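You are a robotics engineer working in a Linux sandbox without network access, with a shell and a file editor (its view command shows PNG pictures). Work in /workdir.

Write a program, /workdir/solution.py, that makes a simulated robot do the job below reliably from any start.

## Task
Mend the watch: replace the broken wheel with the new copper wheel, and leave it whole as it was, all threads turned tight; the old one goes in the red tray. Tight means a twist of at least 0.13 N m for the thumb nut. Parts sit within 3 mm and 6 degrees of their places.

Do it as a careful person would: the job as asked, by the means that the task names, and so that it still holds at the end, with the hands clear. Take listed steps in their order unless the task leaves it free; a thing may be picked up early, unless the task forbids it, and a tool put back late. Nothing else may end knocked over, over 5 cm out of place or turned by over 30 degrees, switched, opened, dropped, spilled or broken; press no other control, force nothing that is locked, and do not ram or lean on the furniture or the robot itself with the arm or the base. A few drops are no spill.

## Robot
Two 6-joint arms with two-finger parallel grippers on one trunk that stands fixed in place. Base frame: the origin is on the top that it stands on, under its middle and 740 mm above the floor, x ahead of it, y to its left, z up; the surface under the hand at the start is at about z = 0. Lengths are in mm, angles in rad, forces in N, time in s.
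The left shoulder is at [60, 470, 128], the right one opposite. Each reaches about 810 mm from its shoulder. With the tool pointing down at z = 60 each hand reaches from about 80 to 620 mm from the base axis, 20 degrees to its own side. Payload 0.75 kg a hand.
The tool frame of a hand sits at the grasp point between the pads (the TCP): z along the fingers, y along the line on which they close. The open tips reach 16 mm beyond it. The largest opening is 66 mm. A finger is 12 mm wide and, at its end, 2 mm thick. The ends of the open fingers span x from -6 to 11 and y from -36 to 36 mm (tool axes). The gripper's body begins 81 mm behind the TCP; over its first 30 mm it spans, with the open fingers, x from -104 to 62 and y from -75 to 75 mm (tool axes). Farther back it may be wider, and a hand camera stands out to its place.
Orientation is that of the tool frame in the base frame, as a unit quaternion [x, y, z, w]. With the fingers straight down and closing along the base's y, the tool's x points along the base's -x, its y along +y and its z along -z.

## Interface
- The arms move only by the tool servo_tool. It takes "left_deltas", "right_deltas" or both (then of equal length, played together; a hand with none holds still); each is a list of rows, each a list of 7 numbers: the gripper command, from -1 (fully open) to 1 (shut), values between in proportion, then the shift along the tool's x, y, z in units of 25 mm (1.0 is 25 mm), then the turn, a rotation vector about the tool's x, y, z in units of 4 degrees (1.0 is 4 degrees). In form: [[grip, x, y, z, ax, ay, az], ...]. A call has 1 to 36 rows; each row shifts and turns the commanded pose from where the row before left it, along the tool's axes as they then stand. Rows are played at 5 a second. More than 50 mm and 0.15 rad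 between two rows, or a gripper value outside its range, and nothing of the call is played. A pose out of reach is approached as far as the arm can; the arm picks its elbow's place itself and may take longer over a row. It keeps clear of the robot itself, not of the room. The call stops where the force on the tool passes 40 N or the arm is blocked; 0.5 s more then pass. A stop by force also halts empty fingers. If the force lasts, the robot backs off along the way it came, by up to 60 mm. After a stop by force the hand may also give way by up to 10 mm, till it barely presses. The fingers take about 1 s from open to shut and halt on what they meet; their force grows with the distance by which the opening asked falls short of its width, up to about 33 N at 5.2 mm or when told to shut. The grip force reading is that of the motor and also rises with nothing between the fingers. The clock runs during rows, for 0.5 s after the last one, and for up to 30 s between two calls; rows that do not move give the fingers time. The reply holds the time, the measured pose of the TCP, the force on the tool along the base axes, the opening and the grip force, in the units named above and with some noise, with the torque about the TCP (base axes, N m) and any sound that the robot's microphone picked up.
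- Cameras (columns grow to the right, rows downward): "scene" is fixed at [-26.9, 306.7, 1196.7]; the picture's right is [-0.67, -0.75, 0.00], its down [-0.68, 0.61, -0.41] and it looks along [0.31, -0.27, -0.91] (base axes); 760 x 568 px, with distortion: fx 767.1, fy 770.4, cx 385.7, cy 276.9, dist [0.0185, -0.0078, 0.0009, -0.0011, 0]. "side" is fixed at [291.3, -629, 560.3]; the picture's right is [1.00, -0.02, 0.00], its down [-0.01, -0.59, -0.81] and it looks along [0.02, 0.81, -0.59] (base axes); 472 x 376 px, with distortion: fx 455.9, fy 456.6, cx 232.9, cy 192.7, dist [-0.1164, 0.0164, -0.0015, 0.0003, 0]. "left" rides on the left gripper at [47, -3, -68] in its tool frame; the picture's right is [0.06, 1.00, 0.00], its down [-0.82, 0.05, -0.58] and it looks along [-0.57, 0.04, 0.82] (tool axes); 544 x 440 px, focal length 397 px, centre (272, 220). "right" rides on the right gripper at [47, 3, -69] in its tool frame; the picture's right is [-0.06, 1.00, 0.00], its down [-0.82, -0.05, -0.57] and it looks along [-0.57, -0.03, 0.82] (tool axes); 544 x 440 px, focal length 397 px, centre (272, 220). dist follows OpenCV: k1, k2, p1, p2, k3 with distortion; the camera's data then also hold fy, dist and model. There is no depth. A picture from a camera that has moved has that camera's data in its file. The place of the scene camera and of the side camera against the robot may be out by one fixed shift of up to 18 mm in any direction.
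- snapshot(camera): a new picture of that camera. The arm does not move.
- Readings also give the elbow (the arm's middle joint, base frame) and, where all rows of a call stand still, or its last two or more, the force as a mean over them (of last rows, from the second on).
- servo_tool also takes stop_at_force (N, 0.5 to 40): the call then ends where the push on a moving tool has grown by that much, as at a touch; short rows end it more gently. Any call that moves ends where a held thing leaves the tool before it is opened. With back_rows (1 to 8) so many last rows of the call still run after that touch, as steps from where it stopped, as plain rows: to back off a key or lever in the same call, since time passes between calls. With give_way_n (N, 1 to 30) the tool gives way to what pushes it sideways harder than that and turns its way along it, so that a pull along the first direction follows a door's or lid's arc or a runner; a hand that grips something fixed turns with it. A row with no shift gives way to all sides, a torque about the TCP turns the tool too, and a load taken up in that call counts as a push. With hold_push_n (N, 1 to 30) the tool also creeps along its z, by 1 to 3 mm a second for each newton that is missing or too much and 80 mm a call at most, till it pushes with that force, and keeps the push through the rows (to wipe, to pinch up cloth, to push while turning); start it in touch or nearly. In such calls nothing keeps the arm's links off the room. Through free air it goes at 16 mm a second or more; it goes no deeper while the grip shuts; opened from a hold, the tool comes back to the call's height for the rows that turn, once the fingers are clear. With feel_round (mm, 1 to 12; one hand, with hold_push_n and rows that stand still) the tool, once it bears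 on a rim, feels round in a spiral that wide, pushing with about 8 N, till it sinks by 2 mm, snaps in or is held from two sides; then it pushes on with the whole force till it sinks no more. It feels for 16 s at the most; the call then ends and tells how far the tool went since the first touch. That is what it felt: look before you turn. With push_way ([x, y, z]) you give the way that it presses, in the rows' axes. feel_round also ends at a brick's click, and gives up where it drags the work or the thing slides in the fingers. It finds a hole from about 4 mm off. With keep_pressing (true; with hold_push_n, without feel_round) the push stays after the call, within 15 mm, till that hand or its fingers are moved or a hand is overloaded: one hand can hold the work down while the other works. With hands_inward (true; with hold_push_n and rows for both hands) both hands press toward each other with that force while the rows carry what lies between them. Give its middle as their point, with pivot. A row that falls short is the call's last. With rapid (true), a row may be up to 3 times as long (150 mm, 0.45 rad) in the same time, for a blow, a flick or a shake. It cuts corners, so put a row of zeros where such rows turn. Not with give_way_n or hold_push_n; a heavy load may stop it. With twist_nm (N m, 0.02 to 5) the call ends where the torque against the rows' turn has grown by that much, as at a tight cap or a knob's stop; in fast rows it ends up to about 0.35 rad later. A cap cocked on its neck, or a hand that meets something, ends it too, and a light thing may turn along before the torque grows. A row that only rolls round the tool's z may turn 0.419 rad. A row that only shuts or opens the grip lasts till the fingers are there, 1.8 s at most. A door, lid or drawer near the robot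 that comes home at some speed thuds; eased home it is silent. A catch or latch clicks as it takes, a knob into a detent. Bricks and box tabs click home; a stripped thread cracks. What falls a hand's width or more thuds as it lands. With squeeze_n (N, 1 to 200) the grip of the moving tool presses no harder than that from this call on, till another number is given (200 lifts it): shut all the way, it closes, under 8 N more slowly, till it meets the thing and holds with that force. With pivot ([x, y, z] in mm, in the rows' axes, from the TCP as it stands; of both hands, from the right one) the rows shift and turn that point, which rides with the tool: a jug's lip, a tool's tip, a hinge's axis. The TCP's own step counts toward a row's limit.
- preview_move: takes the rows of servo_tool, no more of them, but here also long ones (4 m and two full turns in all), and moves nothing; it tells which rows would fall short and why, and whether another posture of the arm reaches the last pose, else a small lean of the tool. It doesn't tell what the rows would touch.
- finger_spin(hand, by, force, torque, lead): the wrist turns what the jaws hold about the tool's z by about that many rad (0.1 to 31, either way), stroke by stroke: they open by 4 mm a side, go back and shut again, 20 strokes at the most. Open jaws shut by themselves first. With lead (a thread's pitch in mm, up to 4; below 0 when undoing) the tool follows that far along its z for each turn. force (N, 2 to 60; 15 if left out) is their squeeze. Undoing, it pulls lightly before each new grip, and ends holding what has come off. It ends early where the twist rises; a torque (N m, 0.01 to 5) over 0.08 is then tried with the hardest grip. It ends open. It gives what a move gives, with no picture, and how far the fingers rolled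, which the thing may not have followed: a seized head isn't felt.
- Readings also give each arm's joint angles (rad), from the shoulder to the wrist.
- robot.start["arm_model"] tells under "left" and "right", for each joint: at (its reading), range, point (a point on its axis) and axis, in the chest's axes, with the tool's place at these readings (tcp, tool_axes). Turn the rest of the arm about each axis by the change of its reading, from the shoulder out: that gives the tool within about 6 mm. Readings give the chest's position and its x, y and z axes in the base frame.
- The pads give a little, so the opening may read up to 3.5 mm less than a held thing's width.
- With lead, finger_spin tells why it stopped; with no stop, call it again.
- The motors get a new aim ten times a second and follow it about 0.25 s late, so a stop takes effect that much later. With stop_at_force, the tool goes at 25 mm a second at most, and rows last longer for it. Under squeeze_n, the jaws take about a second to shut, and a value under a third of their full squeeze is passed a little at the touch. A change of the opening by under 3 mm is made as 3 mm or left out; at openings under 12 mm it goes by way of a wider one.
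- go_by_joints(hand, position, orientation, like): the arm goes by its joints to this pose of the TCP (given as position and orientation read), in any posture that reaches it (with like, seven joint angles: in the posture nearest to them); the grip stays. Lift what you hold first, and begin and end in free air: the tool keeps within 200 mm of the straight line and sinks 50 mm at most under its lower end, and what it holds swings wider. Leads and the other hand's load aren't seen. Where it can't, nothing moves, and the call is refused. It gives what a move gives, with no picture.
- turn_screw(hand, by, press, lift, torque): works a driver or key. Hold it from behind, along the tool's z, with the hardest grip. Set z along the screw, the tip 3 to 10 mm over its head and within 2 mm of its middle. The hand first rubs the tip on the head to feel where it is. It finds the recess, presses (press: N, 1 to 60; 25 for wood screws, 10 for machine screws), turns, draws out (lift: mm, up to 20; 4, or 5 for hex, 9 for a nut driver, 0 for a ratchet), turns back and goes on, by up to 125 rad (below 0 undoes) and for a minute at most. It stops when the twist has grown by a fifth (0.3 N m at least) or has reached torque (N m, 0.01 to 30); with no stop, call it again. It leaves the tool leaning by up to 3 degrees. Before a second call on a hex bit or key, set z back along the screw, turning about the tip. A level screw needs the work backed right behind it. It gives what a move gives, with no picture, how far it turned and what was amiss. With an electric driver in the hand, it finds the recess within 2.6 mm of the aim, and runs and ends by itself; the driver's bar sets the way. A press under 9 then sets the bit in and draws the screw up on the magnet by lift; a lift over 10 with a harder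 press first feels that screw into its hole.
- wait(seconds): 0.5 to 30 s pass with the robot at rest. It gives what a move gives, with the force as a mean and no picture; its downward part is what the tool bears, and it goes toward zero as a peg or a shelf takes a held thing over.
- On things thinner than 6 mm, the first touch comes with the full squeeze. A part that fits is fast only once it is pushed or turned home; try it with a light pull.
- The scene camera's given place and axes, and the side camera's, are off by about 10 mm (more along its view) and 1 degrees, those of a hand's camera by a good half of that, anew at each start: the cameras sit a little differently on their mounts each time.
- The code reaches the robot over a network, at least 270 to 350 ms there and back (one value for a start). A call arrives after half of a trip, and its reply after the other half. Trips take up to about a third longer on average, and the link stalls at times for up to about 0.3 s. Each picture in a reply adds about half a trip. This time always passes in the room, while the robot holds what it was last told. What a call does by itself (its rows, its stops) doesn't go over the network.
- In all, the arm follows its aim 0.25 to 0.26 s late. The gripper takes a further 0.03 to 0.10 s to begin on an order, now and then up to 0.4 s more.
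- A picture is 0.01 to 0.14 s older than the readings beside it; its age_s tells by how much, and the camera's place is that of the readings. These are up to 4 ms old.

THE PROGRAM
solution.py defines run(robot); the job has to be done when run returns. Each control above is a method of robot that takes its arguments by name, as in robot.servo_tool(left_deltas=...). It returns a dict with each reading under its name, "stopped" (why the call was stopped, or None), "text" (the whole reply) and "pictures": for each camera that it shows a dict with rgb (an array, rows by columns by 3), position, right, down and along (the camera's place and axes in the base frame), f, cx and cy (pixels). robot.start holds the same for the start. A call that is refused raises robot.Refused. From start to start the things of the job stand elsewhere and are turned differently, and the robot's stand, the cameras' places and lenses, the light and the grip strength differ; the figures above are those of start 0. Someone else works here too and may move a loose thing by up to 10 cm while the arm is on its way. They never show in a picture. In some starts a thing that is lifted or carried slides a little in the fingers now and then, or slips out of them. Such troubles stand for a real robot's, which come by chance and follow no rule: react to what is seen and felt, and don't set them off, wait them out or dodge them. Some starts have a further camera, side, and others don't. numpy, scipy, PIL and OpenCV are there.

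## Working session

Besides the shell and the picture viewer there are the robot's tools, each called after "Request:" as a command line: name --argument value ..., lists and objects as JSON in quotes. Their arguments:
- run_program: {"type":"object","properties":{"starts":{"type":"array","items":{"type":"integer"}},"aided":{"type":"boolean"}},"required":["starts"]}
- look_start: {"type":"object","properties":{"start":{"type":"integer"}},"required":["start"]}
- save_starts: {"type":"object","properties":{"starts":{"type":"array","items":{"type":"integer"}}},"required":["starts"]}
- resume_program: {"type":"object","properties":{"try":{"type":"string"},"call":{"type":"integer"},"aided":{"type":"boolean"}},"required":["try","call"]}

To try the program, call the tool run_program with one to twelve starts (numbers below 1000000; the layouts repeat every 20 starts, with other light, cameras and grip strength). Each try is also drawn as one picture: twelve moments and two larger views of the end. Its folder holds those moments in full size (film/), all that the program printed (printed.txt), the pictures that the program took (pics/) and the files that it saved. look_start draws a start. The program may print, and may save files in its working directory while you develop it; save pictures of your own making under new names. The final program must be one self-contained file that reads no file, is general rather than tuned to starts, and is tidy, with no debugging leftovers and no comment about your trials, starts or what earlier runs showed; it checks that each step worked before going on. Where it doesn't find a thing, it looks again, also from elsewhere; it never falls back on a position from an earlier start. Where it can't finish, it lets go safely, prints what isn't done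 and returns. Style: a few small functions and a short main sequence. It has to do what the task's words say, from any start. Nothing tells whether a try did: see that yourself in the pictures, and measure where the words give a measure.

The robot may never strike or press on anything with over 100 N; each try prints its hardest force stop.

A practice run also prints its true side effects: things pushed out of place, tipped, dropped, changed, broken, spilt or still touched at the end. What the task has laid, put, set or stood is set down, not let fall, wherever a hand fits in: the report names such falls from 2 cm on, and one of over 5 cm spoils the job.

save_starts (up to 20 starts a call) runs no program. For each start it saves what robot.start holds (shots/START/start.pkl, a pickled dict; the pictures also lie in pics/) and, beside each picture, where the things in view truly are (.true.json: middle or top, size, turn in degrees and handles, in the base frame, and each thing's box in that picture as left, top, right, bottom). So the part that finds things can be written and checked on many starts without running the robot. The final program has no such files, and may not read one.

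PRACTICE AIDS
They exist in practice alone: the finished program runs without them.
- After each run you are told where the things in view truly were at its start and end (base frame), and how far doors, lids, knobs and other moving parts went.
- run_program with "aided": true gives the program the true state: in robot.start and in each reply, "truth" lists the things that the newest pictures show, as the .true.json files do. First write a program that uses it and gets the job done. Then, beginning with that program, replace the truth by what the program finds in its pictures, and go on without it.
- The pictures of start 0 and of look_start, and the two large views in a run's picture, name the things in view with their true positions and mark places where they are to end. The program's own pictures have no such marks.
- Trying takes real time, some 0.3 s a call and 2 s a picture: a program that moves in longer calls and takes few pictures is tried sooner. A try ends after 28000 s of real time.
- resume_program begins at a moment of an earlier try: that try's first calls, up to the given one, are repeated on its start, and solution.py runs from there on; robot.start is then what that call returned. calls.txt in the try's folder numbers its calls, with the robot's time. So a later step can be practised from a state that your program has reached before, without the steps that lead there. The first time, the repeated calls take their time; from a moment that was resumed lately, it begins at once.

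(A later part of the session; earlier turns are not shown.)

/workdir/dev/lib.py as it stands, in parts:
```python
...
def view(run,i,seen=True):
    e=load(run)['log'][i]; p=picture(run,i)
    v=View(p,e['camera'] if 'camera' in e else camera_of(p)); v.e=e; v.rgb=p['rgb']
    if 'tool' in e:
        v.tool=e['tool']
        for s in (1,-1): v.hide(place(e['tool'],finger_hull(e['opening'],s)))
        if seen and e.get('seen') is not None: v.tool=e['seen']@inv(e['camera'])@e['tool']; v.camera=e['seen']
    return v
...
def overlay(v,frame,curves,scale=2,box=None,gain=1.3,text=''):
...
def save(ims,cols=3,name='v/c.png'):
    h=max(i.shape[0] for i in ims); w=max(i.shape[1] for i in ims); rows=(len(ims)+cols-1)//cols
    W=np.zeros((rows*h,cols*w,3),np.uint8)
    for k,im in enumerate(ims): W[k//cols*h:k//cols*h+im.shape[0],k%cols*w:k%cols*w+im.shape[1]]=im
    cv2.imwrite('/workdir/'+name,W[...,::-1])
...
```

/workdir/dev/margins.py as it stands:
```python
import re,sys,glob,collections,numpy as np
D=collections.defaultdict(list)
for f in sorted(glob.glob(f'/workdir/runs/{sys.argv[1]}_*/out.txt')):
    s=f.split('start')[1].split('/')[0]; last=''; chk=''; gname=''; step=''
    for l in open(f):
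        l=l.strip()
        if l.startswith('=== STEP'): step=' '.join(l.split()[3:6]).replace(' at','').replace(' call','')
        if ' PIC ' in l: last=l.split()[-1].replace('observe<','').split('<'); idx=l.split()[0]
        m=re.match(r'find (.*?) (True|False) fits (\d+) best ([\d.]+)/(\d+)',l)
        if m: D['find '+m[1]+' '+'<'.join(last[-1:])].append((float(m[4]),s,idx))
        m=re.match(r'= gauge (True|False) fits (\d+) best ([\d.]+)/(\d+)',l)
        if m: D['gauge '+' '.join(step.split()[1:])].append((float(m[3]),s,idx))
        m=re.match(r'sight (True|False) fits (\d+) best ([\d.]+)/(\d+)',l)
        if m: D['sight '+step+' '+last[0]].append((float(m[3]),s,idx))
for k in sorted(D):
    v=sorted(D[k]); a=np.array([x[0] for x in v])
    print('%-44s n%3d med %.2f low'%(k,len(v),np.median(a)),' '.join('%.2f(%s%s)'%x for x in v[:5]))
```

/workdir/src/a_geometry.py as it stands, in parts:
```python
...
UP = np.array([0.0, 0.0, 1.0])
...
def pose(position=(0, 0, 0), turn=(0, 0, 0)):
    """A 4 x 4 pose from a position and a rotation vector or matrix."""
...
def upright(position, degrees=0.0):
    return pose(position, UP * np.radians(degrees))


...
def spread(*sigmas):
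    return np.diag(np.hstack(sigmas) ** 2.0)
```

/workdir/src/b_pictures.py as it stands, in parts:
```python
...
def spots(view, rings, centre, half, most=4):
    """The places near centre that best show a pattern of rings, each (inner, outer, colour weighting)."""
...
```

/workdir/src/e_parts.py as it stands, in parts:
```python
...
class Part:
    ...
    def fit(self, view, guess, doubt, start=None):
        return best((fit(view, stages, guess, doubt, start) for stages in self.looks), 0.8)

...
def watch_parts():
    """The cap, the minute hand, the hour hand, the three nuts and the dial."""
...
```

```bash
cd /workdir; cat dev/f.sh; for s in 419 424 403 412 416 411; do echo "== $s"; grep -n "TROUBLE" runs/025_start$s/out.txt | cut -c1-200; done; cat dev/harness.py
```

```text
#!/bin/bash
# f.sh RUN STEP  -> compact trace of one step
sed 's/  */ /g; s/\[ /[/g; s/; the commanded pose is now the measured one//; s/stopped in row/STOP/; s/ (\(left\|right\) hand)//; s/ | stopped.*//' /workdir/runs/$1/out.txt | awk -v s=$2 '/=== STEP/{on=($3==s)} on' | grep -v '> gauge\|anchor<\| PIC ' | cut -c1-${3:-160}
== 419
854:    !! TROUBLE the fingers missed the thumb nut
== 424
913:    !! TROUBLE something is in the way of the right hand
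== 403
989:      !! TROUBLE something is in the way of the right hand
== 412
649:        !! TROUBLE the left arm was stopped: stopped in row 2 (left hand): the force on the tool passed its limit at 40 N (the readings are from after the stop); the commanded pose is now the meas
680:          !! TROUBLE the left arm was stopped: stopped in row 8 (left hand): the held thing left the tool; the commanded pose is now the measured one
== 416
360:    !! TROUBLE the dial slipped out of the fingers
== 411
434:  !! TROUBLE the broken wheel lies out of the right arm's reach


# ================= development only =================
import pickle, sys, traceback, base64, zlib, time as _time
np.set_printoptions(linewidth=250, suppress=True, precision=1)
LOG, STATE, CALL0, BLOB, DEPTH, JOB, FITS = [], {}, 0, None, [0], [None], []
STOP_AFTER = None
OUT = open('out.txt', 'w')
def say(*a): print('  ' * DEPTH[0] + ' '.join(str(x) for x in a), file=OUT, flush=True)
def pp(f): return '%s h%.1f l%.1f' % (f[:3, 3], heading(f), np.degrees(np.arccos(np.clip(f[2, 2], -1, 1))))
def extra(r):
    std = ('time', 'left_', 'right_', 'chest', 'left joints', 'right joints', 'truth')
    return ' | '.join(l for l in r['text'].split('\n') if l and not l.startswith(std))[:260]
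class Spy:
    def __init__(s, robot):
        s.robot = robot; s.start = robot.start; s.Refused = robot.Refused
    def __getattr__(s, name):
        def call(**kw):
            f = sys._getframe(1); st = []
            while f and len(st) < 30:
                if f.f_code.co_name not in ('traced', 'play', 'call', '<genexpr>', 'look', 'new_look'): st.append(f.f_code.co_name)
                f = f.f_back
            try: r = getattr(s.robot, name)(**kw)
            except s.Refused as e:
                say('REFUSED', name, e); raise
            k = dict(r); k['pictures'] = {c: {**p, 'rgb': cv2.imencode('.png', p['rgb'], [cv2.IMWRITE_PNG_COMPRESSION, 1])[1].tobytes()} for c, p in r.get('pictures', {}).items()}
            LOG.append(dict(name=name, kw=kw, r=k, tag='<'.join(st[:3]), stack=st))
            if name == 'snapshot': say('#%d' % (len(LOG) - 1), 'PIC', kw['camera'], '<'.join(st[:3]))
            return r
        return call
_note = Arm.note
def note(a, r):
    _note(a, r)
    if LOG and r is not a.robot.start and hasattr(a, 'command'):
        s = a.side; t = a.tool; e = LOG[-1]; e['est'] = t; e['side'] = s
        say('#%d' % (len(LOG) - 1), s[0], 't%.0f' % r['time'], '<'.join(e['stack'][:2]), a.tips, 'y%.0f' % wrap(heading(t) + 180), 'l%.1f' % np.degrees(np.arccos(min(1, -t[2, 2]))),
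            'c', gap(a.reading, a.command)[:3].round(0), 'F', np.round(r[s + '_contact_force']), 'Tz', r[s + '_wrist_torque'][2], 'o', a.opening, extra(r))
Arm.note = note
NAMES = {'cap': 'centre cap', 'minute hand': 'long minute hand', 'hour hand': 'short hour hand', 'dial': 'dial ring'}
def truths():
    for e in LOG[::-1]:
        if e['r'].get('truth'): return e['r']['truth']
    return []
WATCH = [None]
def true_pose(part):
    for t in truths():
        if t['name'] == 'watch case':
            WATCH[0] = upright(np.array(t['centre']) * [1, 1, 0] - polar(40, t['yaw'] + 90), t['yaw'] + 90)
    if WATCH[0] is None: return ''
    out = []
    for t in truths():
        if t['name'] == NAMES.get(part.name, part.name):
            off = {'minute hand': 25, 'hour hand': 18}.get(part.name, 0)
            c = np.array(t['centre']) - polar(off, t['yaw'] + 90); c[2] = t['centre'][2] - t['size'][2] / 2
            f = inv(WATCH[0]) @ upright(c, t['yaw'] + 90 * (part.name != 'red tray'))
            out.append((norm(gap(f, part.pose)[:3]), 'TRUE %s h%.0f tilt%d' % (f[:3, 3], heading(f), t['tilt'])))
    return min(out)[1] if out else ''
_look = Arm.look
def new_look(self):
    v = _look(self); LOG[-1].update(camera=v.camera.copy(), tool=self.tool, opening=self.opening, joints=self.joints, mount=self.mount, held=self.held if self.load else None); v.entry = LOG[-1]; return v
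Arm.look = new_look
_fit = fit
def fit(*a, **k):
    r = _fit(*a, **k); FITS.append(r); return r
def fits():
    b = best(FITS) if FITS else None
    return 'fits %d best %.2f/%d' % (len(FITS), b.share, b.count) if b else ''
_sight = Arm.sight
def sight(a, view, *x, **k):
    del FITS[:]; t0 = a.tool; ok = _sight(a, view, *x, **k); g = gap(t0 @ pose(TIP * UP), a.tool @ pose(TIP * UP))
    say('sight', ok, fits(), 'moved', g[:3], np.degrees(g[3:])); view.entry['seen'] = view.camera.copy(); return ok
Arm.sight = sight
_find = find
def find(view, part, *x, **k):
    del FITS[:]; ok = _find(view, part, *x, **k); say('find', part.name, ok, fits(), pp(part.pose), true_pose(part))
    if hasattr(view, 'entry'): view.entry.setdefault('finds', []).append((part.name, part.pose.copy(), ok))
    return ok
def trace(cls, name, after=None):
    inner = getattr(cls, name)
    def traced(self, *a, **k):
        show = [x.name if isinstance(x, Part) else x.side if isinstance(x, Arm) else np.round(x, 1) if isinstance(x, (float, int)) or (isinstance(x, np.ndarray) and x.ndim == 1) else '' for x in a]
        say('>', name, *show); DEPTH[0] += 1; del FITS[:]
        try:
            r = inner(self, *a, **k)
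            if after: say('=', name, r if isinstance(r, (bool, np.bool_)) else '', after(self, *a))
            return r
        except Trouble as t:
            if not getattr(t, 'told', 0): say('!! TROUBLE', t); t.told = 1
            raise
        finally: DEPTH[0] -= 1
    traced.__name__ = name
    setattr(cls, name, traced)
for _n, _a in dict(prepare=lambda j: {p.name: s for p, s in j.booked.items()}, calibrate=None, take_off=None, discard=None, put_on=None, tighten=None, locate=None, grasp=None, take=None,
                   unscrew=lambda j, arm, nut: '%s %s' % (pp(nut.pose), true_pose(nut)), screw_on=None, set_down=None, insert=None, lower=lambda *a: '', rehearse=lambda j, *a: j.post_turn, let_go=None, release=None, press=None,
                   gauge=lambda j, arm, *a: '%s held %s at %s' % (fits(), gap(pose(TIP * UP, np.diag([-1.0, 1, -1])), arm.held) * [1, 1, 1, 57.3, 57.3, 57.3], pp(arm.tool @ arm.held)),
                   check=lambda j, arm, part, *a: '%s %s %s' % (fits(), pp(part.pose), true_pose(part))).items():
    if hasattr(Job, _n): trace(Job, _n, _a)
_line_up = Arm.line_up
def line_up(a, tool, span):
    aim = _line_up(a, tool, span); say('lined up: miss', gap(tool, a.tool) * [1, 1, 1, 57.3, 57.3, 57.3], 'bias', gap(tool, aim)[:2], 'target', place(tool, TIP * UP), 'sag', a.sag * 1e3, 'fr', a.friction * 1e3); return aim
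Arm.line_up = line_up
def dump(job):
    ix = lambda p: None if p is None else job.things.index(p)
    plain = lambda o, skip: {k: v for k, v in o.__dict__.items() if k not in skip and isinstance(v, (np.ndarray, float, int, bool, str, tuple, type(None), np.bool_))}
    return pickle.dumps(dict(job=plain(job, ('cells',)), booked={ix(p): s for p, s in job.booked.items()}, things=[plain(p, ()) for p in job.things],
                             arms=[(plain(a, ('load',)), ix(a.load)) for a in job.arms], start=START0, done=DONE[0]))
def restore(job, d):
    job.__dict__.update(d['job']); job.booked = {job.things[i]: s for i, s in d['booked'].items()}
    ticks = np.arange(-520, 520 + CELL / 2, CELL); job.cells = np.stack(np.broadcast_arrays(ticks[:, None], ticks[None], 0.0), -1)
    for p, s in zip(job.things, d['things']): p.__dict__.update({k: v for k, v in s.items() if k in KEEP})
    for a, (s, load) in zip(job.arms, d['arms']):
        a.__dict__.update(s); a.load = None if load is None else job.things[load]; _note(a, job.robot.start)
KEEP = ('pose', 'seat', 'handle')
DONE, SKIP, START0 = [0], 0, None
class Halt(BaseException): pass
_attempt = attempt
def attempt(job, step, *parts):
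    ok = True
    if DONE[0] == 0 and BLOB: restore(job, BLOB)
    if DONE[0] >= SKIP:
        if STOP_AFTER is not None and DONE[0] > STOP_AFTER: raise Halt
        STATE[CALL0 + len(LOG)] = dump(job); say('=== STEP', DONE[0], step.__name__, *(p.name for p in parts), 'at call', CALL0 + len(LOG), 'cpu %.0f' % _time.process_time())
        ok = _attempt(job, step, *parts)
    DONE[0] += 1
    return ok
_run = run
def run(robot):
    global START0, BLOB, SKIP
    robot = Spy(robot)
    if BLOB:
        BLOB = pickle.loads(zlib.decompress(base64.b64decode(BLOB))); SKIP = BLOB['done']
        robot.start = {**BLOB['start'], **{k: v for k, v in robot.start.items() if k != 'pictures'}}
    START0 = {'arm_model': robot.start['arm_model'], 'pictures': {c: {k: v for k, v in p.items() if k != 'rgb'} for c, p in robot.start['pictures'].items()}}
    try: _run(robot)
    except Halt: pass
    except Exception:
        traceback.print_exc(file=OUT); OUT.flush(); print(traceback.format_exc()[-700:])
    finally: pickle.dump(dict(start=robot.start, log=LOG, state=STATE), open('log.pkl', 'wb'))
```

```bash
cd /workdir; f(){ sed 's/  */ /g; s/\[ /[/g; s/; the commanded pose is now the measured one//; s/stopped in row/STOP/; s/ (\(left\|right\) hand)//; s/ | stopped.*//' runs/025_start$1/out.txt | sed -n "$2,$3p" | grep -v '> gauge\|anchor<\| PIC ' | cut -c1-190; echo; }; echo 412; f 412 620 700
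```

```text
412
 #397 l t930 set_fingers<grasp [100.2 149.5 4.4] y-0 l0.1 c [4. -3. 11.] F [-0. 1. -1.] Tz -0.01 o 19.6 
 #398 l t933 glide<lift [100.7 149. 14. ] y-0 l0.1 c [3. -3. 12.] F [1. -1. -1.] Tz 0.01 o 19.6 
 = gauge True fits 1 best 0.95/71 held [1.8 0.1 3.8 0. -0.2 115.1] at [98.8 149.1 10.2] h-115.1 l0.1
 > insert left 
 #400 l t936 go<rise [99.7 150.3 91.7] y-0 l1.0 c [2. -3. 18.] F [-2. 0. -5.] Tz -0.03 o 19.6 
 #401 l t939 go<travel [35.1 64.1 102.9] y60 l0.5 c [3. -2. 7.] F [-7. 9. -2.] Tz -0.01 o 19.3 
 #403 l t941 go<travel [37.3 61.8 80.6] y60 l1.1 c [1. -1. 3.] F [1. -2. 3.] Tz 0.02 o 19.3 
 #404 l t945 glide<insert [36.6 63.7 62.8] y60 l0.1 c [2. -3. 12.] F [-2. 4. -1.] Tz 0.02 o 19.3 
 = gauge True fits 1 best 0.95/69 held [2.1 0.1 5.5 -0.4 -0.5 115.1] at [35.5 62. 57.3] h-54.9 l0.4
 sight True fits 1 best 0.94/91 moved [-0.8 0.8 0.2] [0. -0. 0.3]
 #406 l t948 glide<settle [36.4 64.1 63.1] y60 l0.5 c [2. -3. 12.] F [0. 0. -1.] Tz 0.04 o 19.3 
 #407 l t951 glide<settle [37.5 64.1 63.2] y60 l0.4 c [2. -3. 12.] F [-3. 5. -2.] Tz 0.01 o 19.3 
 #408 l t954 glide<line_up [36.3 63.8 59.4] y60 l0.7 c [3. -3. 11.] F [-3. 4. -2.] Tz 0.0 o 19.3 
 #409 l t957 glide<settle [38.2 63.3 64.4] y60 l0.8 c [1. -2. 12.] F [-2. 2. -2.] Tz -0.03 o 19.3 
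 #410 l t960 glide<settle [37. 64.4 64.9] y60 l0.7 c [2. -3. 12.] F [-2. 4. -2.] Tz -0.01 o 19.3 
 #411 l t963 glide<line_up [37.2 65. 56.9] y60 l0.5 c [2. -4. 14.] F [2. -2. -2.] Tz -0.01 o 19.3 
 #412 l t966 glide<settle [36.4 62.3 64.2] y60 l0.7 c [2. -1. 13.] F [3. -4. -1.] Tz 0.0 o 19.3 
 #413 l t969 glide<settle [36.8 63.3 64.5] y60 l0.6 c [2. -2. 12.] F [4. -7. 1.] Tz 0.07 o 19.3 
 #414 l t972 glide<settle [37.3 64.4 63.5] y60 l0.6 c [2. -2. 13.] F [7. -9. 1.] Tz 0.02 o 19.3 
 #415 l t975 glide<line_up [36.5 63.9 60.3] y60 l0.6 c [3. -2. 11.] F [-2. 5. -1.] Tz 0.01 o 19.3 
 lined up: miss [-0.6 -0.3 1.8 0.2 0.1 0. ] bias [0.9 -0.2] target [37.2 64.1 58.5] sag [0.2 21.3 7.4 0.4 -0.4 0.3] fr [2.4 14.5 7. 2.5 2.4 2.7]
 > lower left 4.0
 #416 l t979 glide<lower [37.5 63.9 53.9] y60 l0.7 c [3. -3. 6.] F [2. -5. 9.] Tz 0.02 o 19.3 
 #417 l t980 glide<lower [36.6 64.4 52.4] y60 l0.8 c [4. -3. 4.] F [-1. 3. -2.] Tz 0.0 o 19.3 stops so far: 1, the hardest at 40 N | STOP 2: the force on the tool passed its limit at 40 N (t
 !! TROUBLE the left arm was stopped: STOP 2: the force on the tool passed its limit at 40 N (the readings are from after the stop)
> let_go
 > release left
 #418 l t981 release<free_hand [36.6 64.5 52.4] y60 l0.7 c [0. -0. -0.] F [-2. 3. -2.] Tz 0.04 o 19.3 stops so far: 1, the hardest at 40 N
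 #419 l t982 set_fingers<release [36.1 64. 52.3] y60 l0.9 c [1. 0. 0.] F [-1. 1. -1.] Tz -0.03 o 33.3 stops so far: 1, the hardest at 40 N
 #420 l t986 glide<release [36.7 64.8 74. ] y60 l0.7 c [-1. -1. 0.] F [2. -4. 0.] Tz -0.02 o 33.3 stops so far: 1, the hardest at 40 N
 #421 l t988 go<rise [36. 68.3 88.1] y60 l1.4 c [0. -3. 10.] F [3. -3. -4.] Tz 0.02 o 33.3 stops so far: 1, the hardest at 40 N
> screw_on thumb nut
 > locate thumb nut left
 #423 l t990 go<travel [33.7 62.7 88.5] y60 l0.6 c [1. -4. 13.] F [-1. 2. -2.] Tz -0.01 o 33.3 stops so far: 1, the hardest at 40 N
 sight True fits 1 best 0.90/120 moved [-0.2 -0.2 -0.3] [0. 0. 0.1]
 find thumb nut True fits 1 best 0.95/95 [35.3 62.7 46. ] h-55.0 l0.1 TRUE [36. 62. 46.] h136 tilt0
 > put_on thumb nut
 > take_off thumb nut
 > take thumb nut
 > locate thumb nut 
 #425 l t992 go<travel [33.7 62.2 88.6] y60 l0.6 c [1. -4. 13.] F [-2. 3. -2.] Tz -0.02 o 33.3 stops so far: 1, the hardest at 40 N
 sight True fits 1 best 0.88/119 moved [0. 0. -0.1] [0. 0. -0.]
 find thumb nut True fits 1 best 0.89/89 [35.4 62.8 45.6] h-55.0 l0.1 TRUE [36. 62. 46.] h136 tilt0
 > grasp left thumb nut
 #427 l t996 glide<settle [37.2 63.8 59.9] y60 l0.1 c [1. -2. 13.] F [5. -4. -0.] Tz -0.02 o 33.3 stops so far: 1, the hardest at 40 N
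 #428 l t999 glide<settle [36.3 65. 49.8] y60 l0.2 c [1. -4. 12.] F [-1. 2. -1.] Tz 0.04 o 33.3 stops so far: 1, the hardest at 40 N
 #429 l t1002 glide<settle [36.2 63.9 50.5] y60 l0.2 c [1. -3. 12.] F [3. -3. -0.] Tz -0.01 o 33.3 stops so far: 1, the hardest at 40 N
 #430 l t1005 glide<settle [36.3 62.7 50.1] y60 l0.4 c [1. -2. 11.] F [5. -7. 1.] Tz 0.0 o 33.3 stops so far: 1, the hardest at 40 N
 #431 l t1006 set_fingers<grasp [35.8 63. 49.9] y60 l0.2 c [2. -3. 11.] F [2. -2. -0.] Tz 0.01 o 19.3 stops so far: 1, the hardest at 40 N
 > unscrew left thumb nut
 #432 l t1011 roll<regrip [35.2 63.3 49.8] y138 l0.2 c [2. -3. 12.] F [-2. 3. -2.] Tz 0.0 o 33.3 stops so far: 1, the hardest at 40 N
 #433 l t1014 roll<stroke [44.8 71.8 50.5] y-110 l0.8 c [-8. -11. 12.] F [-4. 5. -1.] Tz 0.01 o 0.0 stops so far: 1, the hardest at 40 N | STOP 8: the held thing left the tool
 !! TROUBLE the left arm was stopped: STOP 8: the held thing left the tool
> let_go
 #434 l t1015 set_fingers<free_hand [45.8 72.9 50.5] y-110 l0.6 c [-1. -1. 0.] F [0. 0. 2.] Tz -0.01 o 33.0 stops so far: 1, the hardest at 40 N
 #435 l t1019 glide<free_hand [45.1 73.2 66.7] y-110 l0.8 c [1. -0. 4.] F [2. -3. -2.] Tz 0.02 o 33.0 stops so far: 1, the hardest at 40 N
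 #436 l t1020 go<rise [43.9 73.5 85. ] y-110 l1.3 c [1. -0. 13.] F [0. -1. -5.] Tz 0.02 o 33.0 stops so far: 1, the hardest at 40 N
> screw_on thumb nut
 > locate thumb nut left
 #438 l t1022 go<rise [43.5 73.7 90.8] y-110 l0.8 c [2. -2. 19.] F [3. -4. -3.] Tz -0.04 o 33.0 stops so far: 1, the hardest at 40 N
 #439 l t1028 go<travel [33.7 61.4 97.1] y60 l0.2 c [1. -3. 13.] F [-4. 6. -4.] Tz -0.03 o 33.0 stops so far: 1, the hardest at 40 N
 #441 l t1031 go<travel [35.7 58.4 96.6] y60 l0.9 c [-1. -1. 4.] F [1. -2. 3.] Tz -0.02 o 33.0 stops so far: 1, the hardest at 40 N
 sight True fits 1 best 0.90/131 moved [1.6 -0.3 0. ] [0. -0. -1.2]
 find thumb nut True fits 1 best 0.91/91 [35.3 62.7 45.8] h-55.0 l0.0 TRUE [36.1 62.1 46. ] h129 tilt0
 > put_on thumb nut
 > take_off thumb nut
 > take thumb nut
 > locate thumb nut 
 #443 l t1033 go<travel [27.8 50.3 126.9] y60 l0.2 c [0. -2. 9.] F [-6. 10. -4.] Tz -0.05 o 33.0 stops so far: 1, the hardest at 40 N
```

```bash
cd /workdir; f(){ sed 's/  */ /g; s/\[ /[/g; s/; the commanded pose is now the measured one//; s/stopped in row/STOP/; s/ (\(left\|right\) hand)//; s/ | stopped.*//' runs/025_start$1/out.txt | sed -n "$2,$3p" | grep -v '> gauge\|anchor<\| PIC ' | cut -c1-170; echo; }; echo 419; f 419 825 870; echo 424; f 424 895 918;  echo 403; f 403 972 995
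```

```text
419
 #544 r t1327 go<travel [36.6 -59.4 82. ] y54 l2.7 c [2. 0. 8.] F [-10. -15. -3.] Tz -0.05 o 33.9 
 sight True fits 1 best 0.94/186 moved [0.4 0.5 0.2] [0. 0. -0.]
 = check fits 2 best 0.94/186 [36.7 -61.8 45.9] h-164.0 l0.1 TRUE [36.1 -62.1 46. ] h23 tilt0
 > grasp right thumb nut
 #546 r t1331 glide<settle [37.7 -62.7 57.9] y54 l1.3 c [1. 3. 20.] F [-2. -4. -3.] Tz -0.01 o 33.9 
 #547 r t1334 glide<settle [36.6 -61.3 47.1] y55 l1.4 c [2. 3. 20.] F [2. 4. -2.] Tz 0.0 o 33.9 
 #548 r t1337 glide<settle [37.5 -60.8 52.2] y54 l2.0 c [1. 2. 16.] F [4. 3. -1.] Tz 0.02 o 33.9 
 #549 r t1340 glide<settle [36.8 -60.9 45.7] y54 l1.5 c [2. 2. 21.] F [7. 10. 0.] Tz 0.01 o 33.9 
 #550 r t1343 glide<settle [37. -61.1 48.8] y54 l1.6 c [2. 3. 19.] F [-3. -4. -4.] Tz -0.01 o 33.9 
 #551 r t1344 set_fingers<grasp [37.1 -60.8 49.3] y54 l1.7 c [2. 2. 19.] F [0. -1. 1.] Tz -0.01 o 19.8 
 > tighten right thumb nut
 #552 r t1347 roll<regrip [37.4 -61.3 45.7] y-141 l1.6 c [1. 3. 23.] F [4. 5. -2.] Tz 0.01 o 33.9 
 #553 r t1350 glide<settle [34.8 -62.4 47.1] y-141 l1.7 c [3. 2. 21.] F [1. 2. -2.] Tz 0.0 o 33.9 
 #554 r t1353 glide<settle [35.6 -62.9 49.3] y-141 l1.7 c [2. 3. 19.] F [1. 1. -2.] Tz 0.04 o 33.9 
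 #555 r t1359 roll<stroke [36.6 -62.6 49.2] y-118 l2.1 c [1. 2. 15.] F [3. 5. 0.] Tz -0.01 o 19.5 
 #556 r t1364 roll<regrip [37.2 -61.7 55.6] y-141 l2.4 c [1. 1. 13.] F [-2. -3. -1.] Tz -0.02 o 33.3 
 #557 r t1367 glide<settle [35.6 -62.9 51.6] y-141 l1.7 c [2. 2. 16.] F [-4. -7. -2.] Tz -0.03 o 33.3 
 #558 r t1370 glide<settle [35.6 -62.8 49.1] y-141 l1.7 c [1. 2. 17.] F [-5. -5. -3.] Tz -0.02 o 33.3 
 #559 r t1376 roll<stroke [36.4 -62.9 48.4] y-118 l2.0 c [1. 2. 15.] F [6. 8. 3.] Tz 0.05 o 19.5 
 #560 r t1380 roll<regrip [36. -62.1 52.3] y-141 l2.0 c [2. 2. 14.] F [-5. -7. -2.] Tz -0.01 o 33.3 
 #561 r t1383 glide<settle [35. -62.1 46.1] y-141 l1.7 c [2. 2. 19.] F [8. 12. 1.] Tz 0.04 o 33.3 
 #562 r t1389 roll<stroke [36.5 -63. 46.1] y-118 l1.9 c [0. 3. 14.] F [2. 1. 0.] Tz 0.04 o 19.5 
 #563 r t1394 roll<regrip [36. -61.8 49.8] y-141 l2.1 c [2. 1. 15.] F [6. 8. 1.] Tz 0.0 o 33.3 
 #564 r t1396 glide<settle [35.8 -62.8 46.1] y-141 l1.8 c [1. 2. 18.] F [8. 11. 0.] Tz 0.0 o 33.3 
 #565 r t1403 roll<stroke [36.7 -62.8 44.9] y-118 l1.8 c [1. 2. 15.] F [3. 5. 1.] Tz 0.03 o 19.5 
 #566 r t1408 roll<regrip [36.8 -62.3 48.5] y-141 l1.9 c [2. 2. 15.] F [-0. 1. 0.] Tz 0.01 o 33.6 
 #567 r t1411 glide<settle [35.9 -62.9 46.4] y-141 l1.9 c [1. 2. 17.] F [2. 2. -0.] Tz 0.03 o 33.6 
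 #568 r t1415 roll<stroke [39.4 -62.4 51.5] y-118 l2.7 c [-2. 2. 9.] F [6. 7. 6.] Tz -0.02 o 0.0 
 !! TROUBLE the fingers missed the thumb nut
> let_go
 #569 r t1417 set_fingers<free_hand [49. -68.9 51.7] y-119 l2.8 c [-11. 9. 8.] F [6. 5. 4.] Tz -0.02 o 32.7 
 #570 r t1420 glide<free_hand [49.3 -67.9 74.4] y-119 l2.9 c [1. 0. 15.] F [7. 8. 2.] Tz -0.01 o 33.0 
 #571 r t1422 go<rise [45.8 -71.8 106.7] y-119 l0.9 c [1. 0. 9.] F [-9. -12. -3.] Tz -0.07 o 33.0 
> screw_on thumb nut
 > locate thumb nut right
 #572 r t1428 go<travel [36. -64.4 91.9] y55 l1.0 c [0. 2. 24.] F [13. 18. 2.] Tz -0.01 o 33.0 
 #574 r t1430 go<travel [35.2 -64.7 70.3] y55 l0.6 c [1. 3. 24.] F [14. 18. 2.] Tz 0.03 o 33.0 
 sight True fits 1 best 0.96/203 moved [-0.8 -0.4 0.2] [0. 0. -0.6]
 find thumb nut True fits 1 best 0.98/98 [36.6 -61.8 42.2] h0.0 l0.3 TRUE [36. -62. 42.] h78 tilt0
 > grasp right thumb nut
 #576 r t1434 glide<settle [36.7 -61.3 61.7] y55 l1.9 c [2. 2. 14.] F [-6. -8. -3.] Tz -0.04 o 33.0 
 #577 r t1437 glide<settle [36.2 -61.6 43.3] y55 l1.5 c [3. 3. 19.] F [4. 5. 0.] Tz -0.03 o 33.0 
 #578 r t1440 glide<settle [37.9 -60.6 45.1] y55 l2.0 c [1. 2. 17.] F [8. 10. 1.] Tz 0.01 o 33.0 

424
 #593 r t1455 glide<settle [36.2 -62.9 43.8] y-140 l2.6 c [1. 2. 15.] F [10. 12. 2.] Tz 0.03 o 33.3 
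 #594 r t1460 roll<stroke [36.7 -62.6 43.2] y-116 l2.5 c [1. 2. 11.] F [-1. 0. 1.] Tz 0.03 o 19.5 
 #595 r t1465 roll<regrip [36.5 -62.8 45.6] y-140 l2.3 c [2. 2. 12.] F [-9. -10. -3.] Tz 0.02 o 33.3 
 #596 r t1472 roll<stroke [39.1 -60.1 45.6] y33 l3.5 c [-1. -0. 11.] F [6. 8. 3.] Tz -0.15 o 19.5 STOP 20: the torque grew by the amount asked
 #597 r t1474 roll<regrip [39.3 -60.2 44.4] y52 l3.5 c [-0. 0. 1.] F [8. 10. 1.] Tz 0.03 o 33.3 
 #598 r t1477 glide<settle [36.7 -62.6 44.2] y53 l1.9 c [-0. 1. 0.] F [-8. -11. -2.] Tz 0.04 o 33.3 
 #599 r t1481 roll<withstands [36.9 -62.1 44.2] y43 l2.3 c [-0. -0. -4.] F [-5. -6. -0.] Tz -0.06 o 19.5 STOP 10: the torque grew by the amount asked
 #600 r t1483 roll<regrip [36.2 -63.2 41.7] y52 l2.0 c [1. 1. 3.] F [-6. -7. -2.] Tz -0.01 o 33.6 
 #601 r t1486 glide<settle [36.1 -62.9 41.6] y52 l2.0 c [1. 1. 2.] F [-3. -6. -2.] Tz 0.0 o 33.6 
 #602 r t1489 glide<settle [36.5 -62.3 42.1] y52 l2.1 c [0. 1. 1.] F [5. 7. 2.] Tz -0.01 o 33.6 
 #603 r t1498 roll<withstands [36.1 -60.7 41.6] y2 l2.7 c [0. -1. -3.] F [1. 2. 3.] Tz 0.19 o 19.5 
 #604 r t1502 roll<regrip [35. -59.7 44.5] y-140 l2.5 c [1. -1. -3.] F [-6. -7. -1.] Tz 0.0 o 33.3 
 #605 r t1505 glide<settle [34.4 -63.5 41.3] y-140 l2.0 c [1. 0. 3.] F [4. 5. 1.] Tz 0.03 o 33.3 
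 #606 r t1508 glide<settle [35.2 -62.6 42.4] y-140 l2.3 c [0. -0. 1.] F [3. 4. 1.] Tz -0.01 o 33.3 
 #607 r t1509 roll<stroke [35.3 -62.3 41.9] y-145 l2.4 c [-0. -0. -4.] F [-1. -1. 0.] Tz -0.28 o 19.5 STOP 5: the torque grew by the amount asked
 #608 r t1512 roll<regrip [52.8 -86.4 41.4] y55 l1.0 c [-17. 23. 0.] F [-4. -13. 8.] Tz 0.58 o 32.7 
 #609 r t1516 glide<settle [53.3 -86.2 41.6] y57 l0.9 c [-16. 24. 1.] F [-2. -10. 8.] Tz 0.42 o 32.7 
 #610 r t1520 glide<settle [53.7 -85.9 41.6] y58 l0.9 c [-17. 23. 1.] F [5. -6. 10.] Tz 0.52 o 32.7 
 !! TROUBLE something is in the way of the right hand
> let_go
 #611 r t1522 set_fingers<free_hand [59.1 -89.8 41.9] y57 l1.1 c [-22. 27. 1.] F [5. 3. 1.] Tz 0.0 o 46.2 
 #612 r t1525 glide<free_hand [58.9 -90. 61.5] y59 l1.1 c [0. 0. 0.] F [4. 6. 2.] Tz 0.0 o 46.5 
 #613 r t1526 go<rise [56.3 -92.3 88.1] y60 l0.7 c [-1. -2. 10.] F [7. 7. -1.] Tz -0.06 o 46.5 

403
 > locate cap right
 #640 r t1507 go<rise [2.6 -1.1 90. ] y-0 l0.9 c [2. 3. 20.] F [-0. -1. -5.] Tz 0.03 o 31.1 
 #641 r t1510 go<travel [-97. -145.4 96.8] y1 l0.2 c [1. 1. 7.] F [5. 7. 1.] Tz 0.02 o 31.1 
 #643 r t1512 go<travel [-96.2 -144.3 83.2] y1 l0.9 c [1. 0. 1.] F [1. 1. 4.] Tz -0.02 o 31.1 
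 find cap True fits 1 best 0.86/69 [-83.1 -143.5 1.3] h1.0 l0.1 TRUE [-83. -144. 0.] h1 tilt0
 #645 r t1514 go<travel [-79.9 -140.3 37.1] y1 l1.1 c [2. 1. 1.] F [1. 0. 4.] Tz 0.01 o 31.1 
 find cap True fits 5 best 0.56/45 [-78.2 -144.5 -11.4] h1.1 l0.3 TRUE [-83. -144. 0.] h1 tilt0
 #647 r t1515 go<travel [-74.7 -140.8 25.4] y1 l1.2 c [1. 0. 0.] F [0. 2. 3.] Tz -0.01 o 31.1 
 find cap True fits 4 best 0.64/51 [-78.3 -144.6 -11.2] h1.1 l0.4 TRUE [-83. -144. 0.] h1 tilt0
 > grasp right cap
 #649 r t1519 glide<settle [-75. -143.8 6.7] y1 l0.3 c [2. 3. 5.] F [-2. -2. -0.] Tz -0.02 o 31.1 
 #650 r t1522 glide<settle [-75.1 -143.5 -0.2] y1 l0.4 c [2. 3. -2.] F [-4. -6. 23.] Tz -0.01 o 30.0 
 #651 r t1525 glide<settle [-75.2 -143.5 -0.2] y1 l0.7 c [2. 3. -3.] F [-5. -7. 26.] Tz 0.0 o 30.2 
 !! TROUBLE something is in the way of the right hand
> let_go
 #652 r t1526 set_fingers<free_hand [-75.3 -136.9 0.7] y1 l2.1 c [2. -3. -4.] F [-3. -0. 17.] Tz -0.02 o 43.9 
 #653 r t1530 glide<free_hand [-74.7 -136.8 18. ] y1 l2.2 c [2. 3. 7.] F [2. 3. 0.] Tz -0.04 o 44.1 
 #654 r t1532 go<rise [-75.7 -138.7 89.7] y1 l0.7 c [3. 4. 12.] F [-0. 0. -5.] Tz -0.02 o 44.1 
> put_on cap
 > take cap right
```

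```bash
cd /workdir; cat dev/lib.py; f(){ sed 's/  */ /g; s/\[ /[/g; s/; the commanded pose is now the measured one//; s/stopped in row/STOP/; s/ (\(left\|right\) hand)//; s/ | stopped.*//' runs/025_start$1/out.txt | sed -n "$2,$3p" | grep -v '> gauge\|anchor<\| PIC ' | cut -c1-170; echo; }; f 403 995 1020; python3 dev/margins.py 025
```

```text
import glob,pickle,sys,os
for _f in sorted(glob.glob('/workdir/src/[a-z]_*.py')): exec(compile(open(_f).read(),_f,'exec'))
np.set_printoptions(linewidth=220, suppress=True, precision=2)
DEG=np.array([1,1,1,57.3,57.3,57.3])
_L={}
def load(run):
    if run not in _L: _L[run]=pickle.load(open(f'/workdir/runs/{run}/log.pkl','rb'))
    return _L[run]
def picture(run,i):
    e=load(run)['log'][i]; p=dict(next(iter(e['r']['pictures'].values()))); p['rgb']=cv2.imdecode(np.frombuffer(p['rgb'],np.uint8),1); return p
def view(run,i,seen=True):
    e=load(run)['log'][i]; p=picture(run,i)
    v=View(p,e['camera'] if 'camera' in e else camera_of(p)); v.e=e; v.rgb=p['rgb']
    if 'tool' in e:
        v.tool=e['tool']
        for s in (1,-1): v.hide(place(e['tool'],finger_hull(e['opening'],s)))
        if seen and e.get('seen') is not None: v.tool=e['seen']@inv(e['camera'])@e['tool']; v.camera=e['seen']
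    return v
def rect(v,c,z,r,size=600,gain=1.3,grid=5):
    u=(np.arange(size)-size/2+.5)*2*r/size
    P=np.stack([c[0]-u[:,None]+0*u[None],c[1]-u[None]+0*u[:,None],np.full((size,size),z)],-1)
    px=v.project(P).astype(np.float32)
    im=cv2.remap(v.rgb,px[...,0],px[...,1],cv2.INTER_CUBIC)
    im=(255*(im/255.)**(1/gain)).astype(np.uint8)
    if grid:
        for x in np.arange(-int(r/grid)*grid,r+.1,grid):
            for y in np.arange(-int(r/grid)*grid,r+.1,grid):
                cv2.circle(im,(int(size/2+x*size/2/r),int(size/2+y*size/2/r)),2 if x==0 and y==0 else 1,(0,255,255),-1)
    return im
def overlay(v,frame,curves,scale=2,box=None,gain=1.3,text=''):
    im=(255*(v.rgb/255.)**(1/gain)).astype(np.uint8)
    x0,y0=0,0
    if box is not None:
        if np.isscalar(box): box=[*v.project(frame[:3,3]+5*UP),box]
        x0,y0=int(box[0]-box[2]),int(box[1]-box[2]); M=np.array([[1.,0,-x0],[0,1,-y0]]); im=cv2.warpAffine(im,M,(2*box[2],2*box[2]))
    im=cv2.resize(im,None,fx=scale,fy=scale,interpolation=cv2.INTER_CUBIC)
    for c in curves:
        pts,finds,nor,ok=find_edges(v,frame,c,1.5)
        if not len(pts): continue
        px=v.project(place(frame,pts))
        good=ok&(abs(((finds-px)*nor).sum(1))<1)
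        for p,g in zip(px,good): cv2.circle(im,tuple(((p-[x0,y0]+.5)*scale*16-8).astype(int).tolist()),16,(0,255,0) if g else (255,0,255),-1,cv2.LINE_AA,4)
    if text: cv2.putText(im,text,(4,im.shape[0]-8),0,0.5,(0,255,255),1,cv2.LINE_AA)
    return im
def save(ims,cols=3,name='v/c.png'):
    h=max(i.shape[0] for i in ims); w=max(i.shape[1] for i in ims); rows=(len(ims)+cols-1)//cols
    W=np.zeros((rows*h,cols*w,3),np.uint8)
    for k,im in enumerate(ims): W[k//cols*h:k//cols*h+im.shape[0],k%cols*w:k%cols*w+im.shape[1]]=im
    cv2.imwrite('/workdir/'+name,W[...,::-1])
def calibrate(make,p0,items,steps=3,reach=2,sig=None):
    """items: (view, guess, doubt). make(params)->curves"""
    p=np.array(p0,float); sig=np.ones(len(p)) if sig is None else np.array(sig,float); poses=[g for _,g,_ in items]
    for it in range(steps):
        n=len(p); H=np.zeros((n+6*len(items),)*2); g=np.zeros(len(H)); H[:n,:n]=np.diag(1/sig**2); g[:n]=(p-p0)/sig**2; info=[]
        for k,(v,G,D) in enumerate(items):
            f=fit(v,staged(make(p),*((12,6,3,reach) if it==0 else (3,reach))),G,D,poses[k]); poses[k]=F=f.pose; info.append((f.share,f.count))
            eye=place(inv(F),v.camera[:3,3]); base=make(p)
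            def pts(q):
                out=[]
                for c,b in zip(make(q),base):
                    facing=((eye-b.points)*b.across).sum(1)>0; P0=b.points-b.wall*facing[:,None]*UP
                    out.append((c.points-c.wall*facing[:,None]*UP)[v.sees(v.project(place(F,P0)))])
                return np.concatenate(out)
            _,fi,no,ok=map(np.concatenate,zip(*(find_edges(v,F,c,reach) for c in base)))
            ms=lambda q,s:((v.project(place(nudged(F,s),pts(q)))-fi)*no).sum(1)
            m=ms(p,np.zeros(6)); J=np.array([ms(p+1e-4*a,np.zeros(6))-m for a in np.eye(n)]+[ms(p,1e-4*a)-m for a in np.eye(6)]).T/1e-4
            w=ok/(1+(m/.6)**2); ix=np.r_[:n,n+6*k:n+6*k+6]
            H[np.ix_(ix,ix)]+=J.T@(J*w[:,None]); g[ix]+=J.T@(w*m)
            H[np.ix_(ix[n:],ix[n:])]+=inv(D); g[ix[n:]]+=inv(D)@gap(G,F)
        d=-np.linalg.solve(H,g); p=p+d[:n]; poses=[nudged(F,d[n+6*k:n+6*k+6]) for k,F in enumerate(poses)]
    print('params',p,'+-',np.sqrt(np.diag(inv(H))[:n]))
    print('shares',np.array(info)[:,0])
    return p,poses
 > take cap right
 > locate cap right
 #655 r t1533 go<travel [-90. -144.7 62.7] y1 l0.2 c [0. 3. 8.] F [4. 8. -1.] Tz 0.07 o 30.2 
 find cap True fits 4 best 0.88/70 [-83.3 -143.8 1. ] h1.1 l0.1 TRUE [-83. -144. 0.] h1 tilt0
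 #657 r t1535 go<travel [-79.3 -141. 34.3] y1 l0.9 c [1. 1. 1.] F [1. 1. 3.] Tz 0.03 o 30.2 
 find cap True fits 1 best 0.89/71 [-83.6 -144. 1.1] h1.1 l0.3 TRUE [-83. -144. 0.] h1 tilt0
 > grasp right cap
 #659 r t1539 glide<settle [-80.2 -144.2 15.6] y1 l0.1 c [2. 4. 6.] F [1. 1. -0.] Tz 0.02 o 30.2 
 #660 r t1542 glide<settle [-80.2 -143.2 3.1] y1 l0.2 c [1. 3. 5.] F [3. 3. 1.] Tz 0.09 o 30.2 
 #661 r t1543 set_fingers<grasp [-80.3 -143.2 3.1] y1 l0.2 c [1. 3. 5.] F [1. 2. 1.] Tz 0.05 o 14.7 
 #662 r t1546 glide<lift [-80.8 -143.9 11.2] y1 l0.1 c [2. 4. 7.] F [-2. -2. -2.] Tz 0.04 o 14.7 
 = gauge True fits 1 best 1.00/52 held [3.4 0. 2.3 0.4 0.1 -0.5] at [-84.2 -143.9 8.9] h1.3 l0.5
 > insert right 
 #664 r t1548 go<rise [-81.6 -146. 90.6] y1 l0.9 c [2. 4. 12.] F [0. 0. -6.] Tz -0.02 o 14.7 
 #665 r t1551 go<travel [4.3 -2.3 99.4] y0 l0.6 c [0. 4. 8.] F [-6. -10. -3.] Tz 0.0 o 14.7 
 #667 r t1553 go<travel [5.2 1.4 94.5] y0 l1.0 c [-1. 1. 3.] F [1. 1. 3.] Tz 0.02 o 14.7 
 #668 r t1556 glide<insert [3.1 0.9 75.2] y0 l0.2 c [1. 1. 13.] F [4. 7. 1.] Tz -0.02 o 14.7 
 = gauge True fits 11 best 0.96/50 held [3.5 0.1 2.1 0.4 0. -0.5] at [-0.4 1. 73.1] h0.8 l0.2
 sight True fits 1 best 0.90/172 moved [-0.1 -0.3 -0.1] [-0. -0. 0.]

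find broken wheel discard                    n 12 med 0.70 low 0.67(408#298) 0.68(403#267) 0.68(404#289) 0.68(418#297) 0.69(411#329)
find broken wheel inspect                    n 12 med 0.76 low 0.72(406#242) 0.72(412#242) 0.73(404#242) 0.74(424#245) 0.75(403#245)
find broken wheel search                     n 27 med 0.77 low 0.24(411#268) 0.24(411#270) 0.73(419#266) 0.74(406#263) 0.74(411#304)
find cap inspect                             n 12 med 0.92 low 0.84(404#39) 0.88(403#39) 0.89(412#39) 0.90(411#39) 0.90(416#39)
find cap search                              n 27 med 0.91 low 0.56(403#646) 0.64(403#648) 0.82(412#750) 0.84(419#668) 0.85(404#656)
find copper wheel search                     n 49 med 0.86 low 0.00(417#306) 0.24(417#331) 0.25(417#315) 0.35(417#324) 0.40(417#319)
find dial inspect                            n 12 med 0.99 low 0.96(406#217) 0.98(403#221) 0.98(408#227) 0.98(418#225) 0.99(411#220)
find dial locate                             n  1 med 1.00 low 1.00(416#248)
find dial search                             n 31 med 0.99 low 0.06(418#345) 0.06(418#347) 0.09(416#244) 0.10(416#242) 0.95(418#356)
find hour hand inspect                       n 12 med 0.65 low 0.55(426#80) 0.58(418#81) 0.59(404#81) 0.61(412#82) 0.61(417#81)
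find hour hand search                        n 24 med 0.94 low 0.93(403#579) 0.93(404#601) 0.93(408#642) 0.93(412#680) 0.93(417#619)
find minute hand inspect                     n 12 med 0.95 low 0.86(411#61) 0.91(403#61) 0.91(418#61) 0.91(419#60) 0.93(417#60)
find minute hand search                      n 24 med 0.94 low 0.91(403#610) 0.92(418#630) 0.93(403#608) 0.93(404#631) 0.93(408#682)
find red tray discard                        n 12 med 0.86 low 0.81(404#289) 0.82(412#288) 0.83(424#293) 0.85(411#329) 0.85(417#291)
find red tray search                         n 25 med 0.96 low 0.79(404#237) 0.80(416#274) 0.82(424#240) 0.83(412#237) 0.85(411#300)
find thumb nut inspect                       n 38 med 0.94 low 0.90(411#101) 0.90(412#103) 0.90(417#101) 0.90(418#101) 0.91(403#145)
find thumb nut search                        n116 med 0.97 low 0.88(411#577) 0.89(408#480) 0.89(408#484) 0.89(411#447) 0.89(412#426)
gauge broken wheel                           n 60 med 0.87 low 0.81(404#252) 0.81(424#279) 0.83(404#247) 0.83(406#252) 0.83(416#310)
gauge cap                                    n 60 med 0.94 low 0.63(426#44) 0.66(406#48) 0.69(426#45) 0.72(404#45) 0.72(406#49)
gauge copper wheel                           n 42 med 0.90 low 0.84(406#337) 0.87(416#377) 0.87(417#357) 0.87(419#317) 0.88(403#316)
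gauge dial                                   n 49 med 0.95 low 0.90(406#364) 0.91(417#391) 0.92(418#361) 0.93(403#226) 0.93(403#231)
gauge hour hand                              n 48 med 0.91 low 0.68(412#692) 0.68(419#625) 0.71(404#614) 0.71(417#630) 0.71(419#86)
gauge minute hand                            n 48 med 0.97 low 0.87(404#642) 0.87(404#65) 0.90(424#707) 0.92(408#694) 0.92(411#681)
gauge thumb nut                              n188 med 0.96 low 0.75(418#124) 0.81(418#400) 0.82(403#127) 0.82(416#129) 0.83(406#202)
sight discard broken wheel hover             n 12 med 0.67 low 0.65(404#242) 0.65(406#242) 0.65(424#245) 0.66(408#252) 0.66(426#253)
sight prepare watch_views                    n 96 med 0.92 low 0.87(404#9) 0.87(411#31) 0.88(424#9) 0.89(404#18) 0.89(416#9)
sight put_on cap hover                       n 12 med 0.95 low 0.91(424#751) 0.92(406#679) 0.92(418#686) 0.93(416#766) 0.94(408#744)
sight put_on cap insert                      n 12 med 0.91 low 0.89(406#671) 0.89(408#724) 0.89(418#674) 0.89(424#743) 0.89(426#672)
sight put_on copper wheel hover              n 12 med 0.65 low 0.59(418#332) 0.62(403#330) 0.63(404#350) 0.63(406#346) 0.64(408#360)
sight put_on copper wheel insert             n 12 med 0.58 low 0.54(416#377) 0.56(403#316) 0.57(418#322) 0.57(424#343) 0.58(412#337)
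sight put_on copper wheel rehearse           n 24 med 0.76 low 0.70(406#292) 0.70(406#294) 0.70(426#303) 0.71(416#332) 0.71(424#298)
sight put_on dial insert                     n 12 med 0.59 low 0.41(418#367) 0.55(406#370) 0.57(404#374) 0.57(408#384) 0.57(417#397)
sight put_on dial rehearse                   n 24 med 0.76 low 0.67(417#377) 0.69(417#379) 0.70(416#393) 0.71(406#350) 0.71(424#359)
sight put_on hour hand hover                 n 12 med 0.94 low 0.91(406#625) 0.93(403#603) 0.93(404#624) 0.93(419#633) 0.93(426#626)
sight put_on hour hand insert                n 12 med 0.94 low 0.93(403#590) 0.93(408#655) 0.93(411#655) 0.93(417#630) 0.94(404#614)
sight put_on minute hand hover               n 12 med 0.94 low 0.89(403#639) 0.90(418#656) 0.91(408#706) 0.93(406#653) 0.93(417#672)
sight put_on minute hand insert              n 12 med 0.97 low 0.92(424#707) 0.93(403#621) 0.93(406#643) 0.93(408#694) 0.94(416#720)
sight screw_on thumb nut hover               n 79 med 0.88 low 0.76(418#414) 0.78(418#480) 0.79(418#523) 0.80(403#504) 0.80(403#572)
sight screw_on thumb nut insert              n 38 med 0.94 low 0.76(416#603) 0.85(411#462) 0.85(418#400) 0.86(403#457) 0.86(403#527)
sight screw_on thumb nut unscrew             n  1 med 1.00 low 1.00(412#452)
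sight take_off cap hover                     n 12 med 0.94 low 0.91(406#43) 0.91(424#39) 0.93(419#39) 0.94(403#39) 0.94(404#39)
sight take_off cap pull                      n 12 med 0.91 low 0.89(406#48) 0.89(408#45) 0.89(418#45) 0.89(424#45) 0.90(403#45)
sight take_off dial hover                    n 12 med 0.99 low 0.97(406#217) 0.97(418#225) 0.98(408#227) 0.99(403#221) 0.99(411#220)
sight take_off hour hand hover               n 12 med 0.92 low 0.91(404#81) 0.91(412#82) 0.91(417#81) 0.91(419#81) 0.92(403#82)
sight take_off minute hand hover             n 12 med 0.95 low 0.91(424#61) 0.92(406#64) 0.94(416#60) 0.94(418#61) 0.95(403#61)
sight take_off thumb nut hover               n 36 med 0.89 low 0.78(403#181) 0.80(417#173) 0.82(418#101) 0.82(418#141) 0.85(412#178)
sight take_off thumb nut unscrew             n 36 med 0.96 low 0.83(419#159) 0.85(426#158) 0.86(408#129) 0.86(416#215) 0.88(403#127)
```

```bash
cd /workdir; cat > dev/t38.py <<'E'
exec(open('/workdir/dev/lib.py').read())
run='025_start403'
cap=watch_parts()[0]
ims=[]
for i in (644,646,648,658):
    v=view(run,i)
    fr=v.e['finds'][-1][1]
    print(i,fr[:3,3])
    ims.append(overlay(v,fr,cap.looks[0][0][0],scale=3,box=80,text=str(i)))
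save(ims,4)
v=view(run,646)
cap.pose=view(run,644).e['finds'][-1][1]
for d in (3,):
    f=cap.fit(v,cap.pose,spread(5,5,d,.015,.015,.15)); print(f.share,f.count,f.pose[:3,3])
middle=cap.height/2*UP
for spot in spots(v,cap.patterns[0],[*cap.pose[:2,3],0]+middle,60):
    f=cap.fit(v,upright(spot-middle),spread(5,5,4,.015,.015,.15)); print(spot,f.share,f.count,f.pose[:3,3])
E
python3 dev/t38.py
```

```text
644 [ -83.06 -143.55    1.35]
646 [ -78.16 -144.54  -11.36]
648 [ -78.29 -144.65  -11.19]
658 [ -83.57 -143.99    1.07]
0.525 42 [ -80.38 -144.18   -6.25]
[ -82.06 -145.55    6.  ] 0.5875 47 [ -78.27 -144.52  -11.15]
[ -94.06 -102.55    6.  ] 0.1625 13 [ -92.63 -100.11   -0.24]
[-108.06 -101.55    6.  ] 0.24444444444444444 11 [-105.79  -98.3    -0.85]
[ -81.06 -101.55    6.  ] 0.11290322580645161 7 [-77.97 -98.11   1.49]
```

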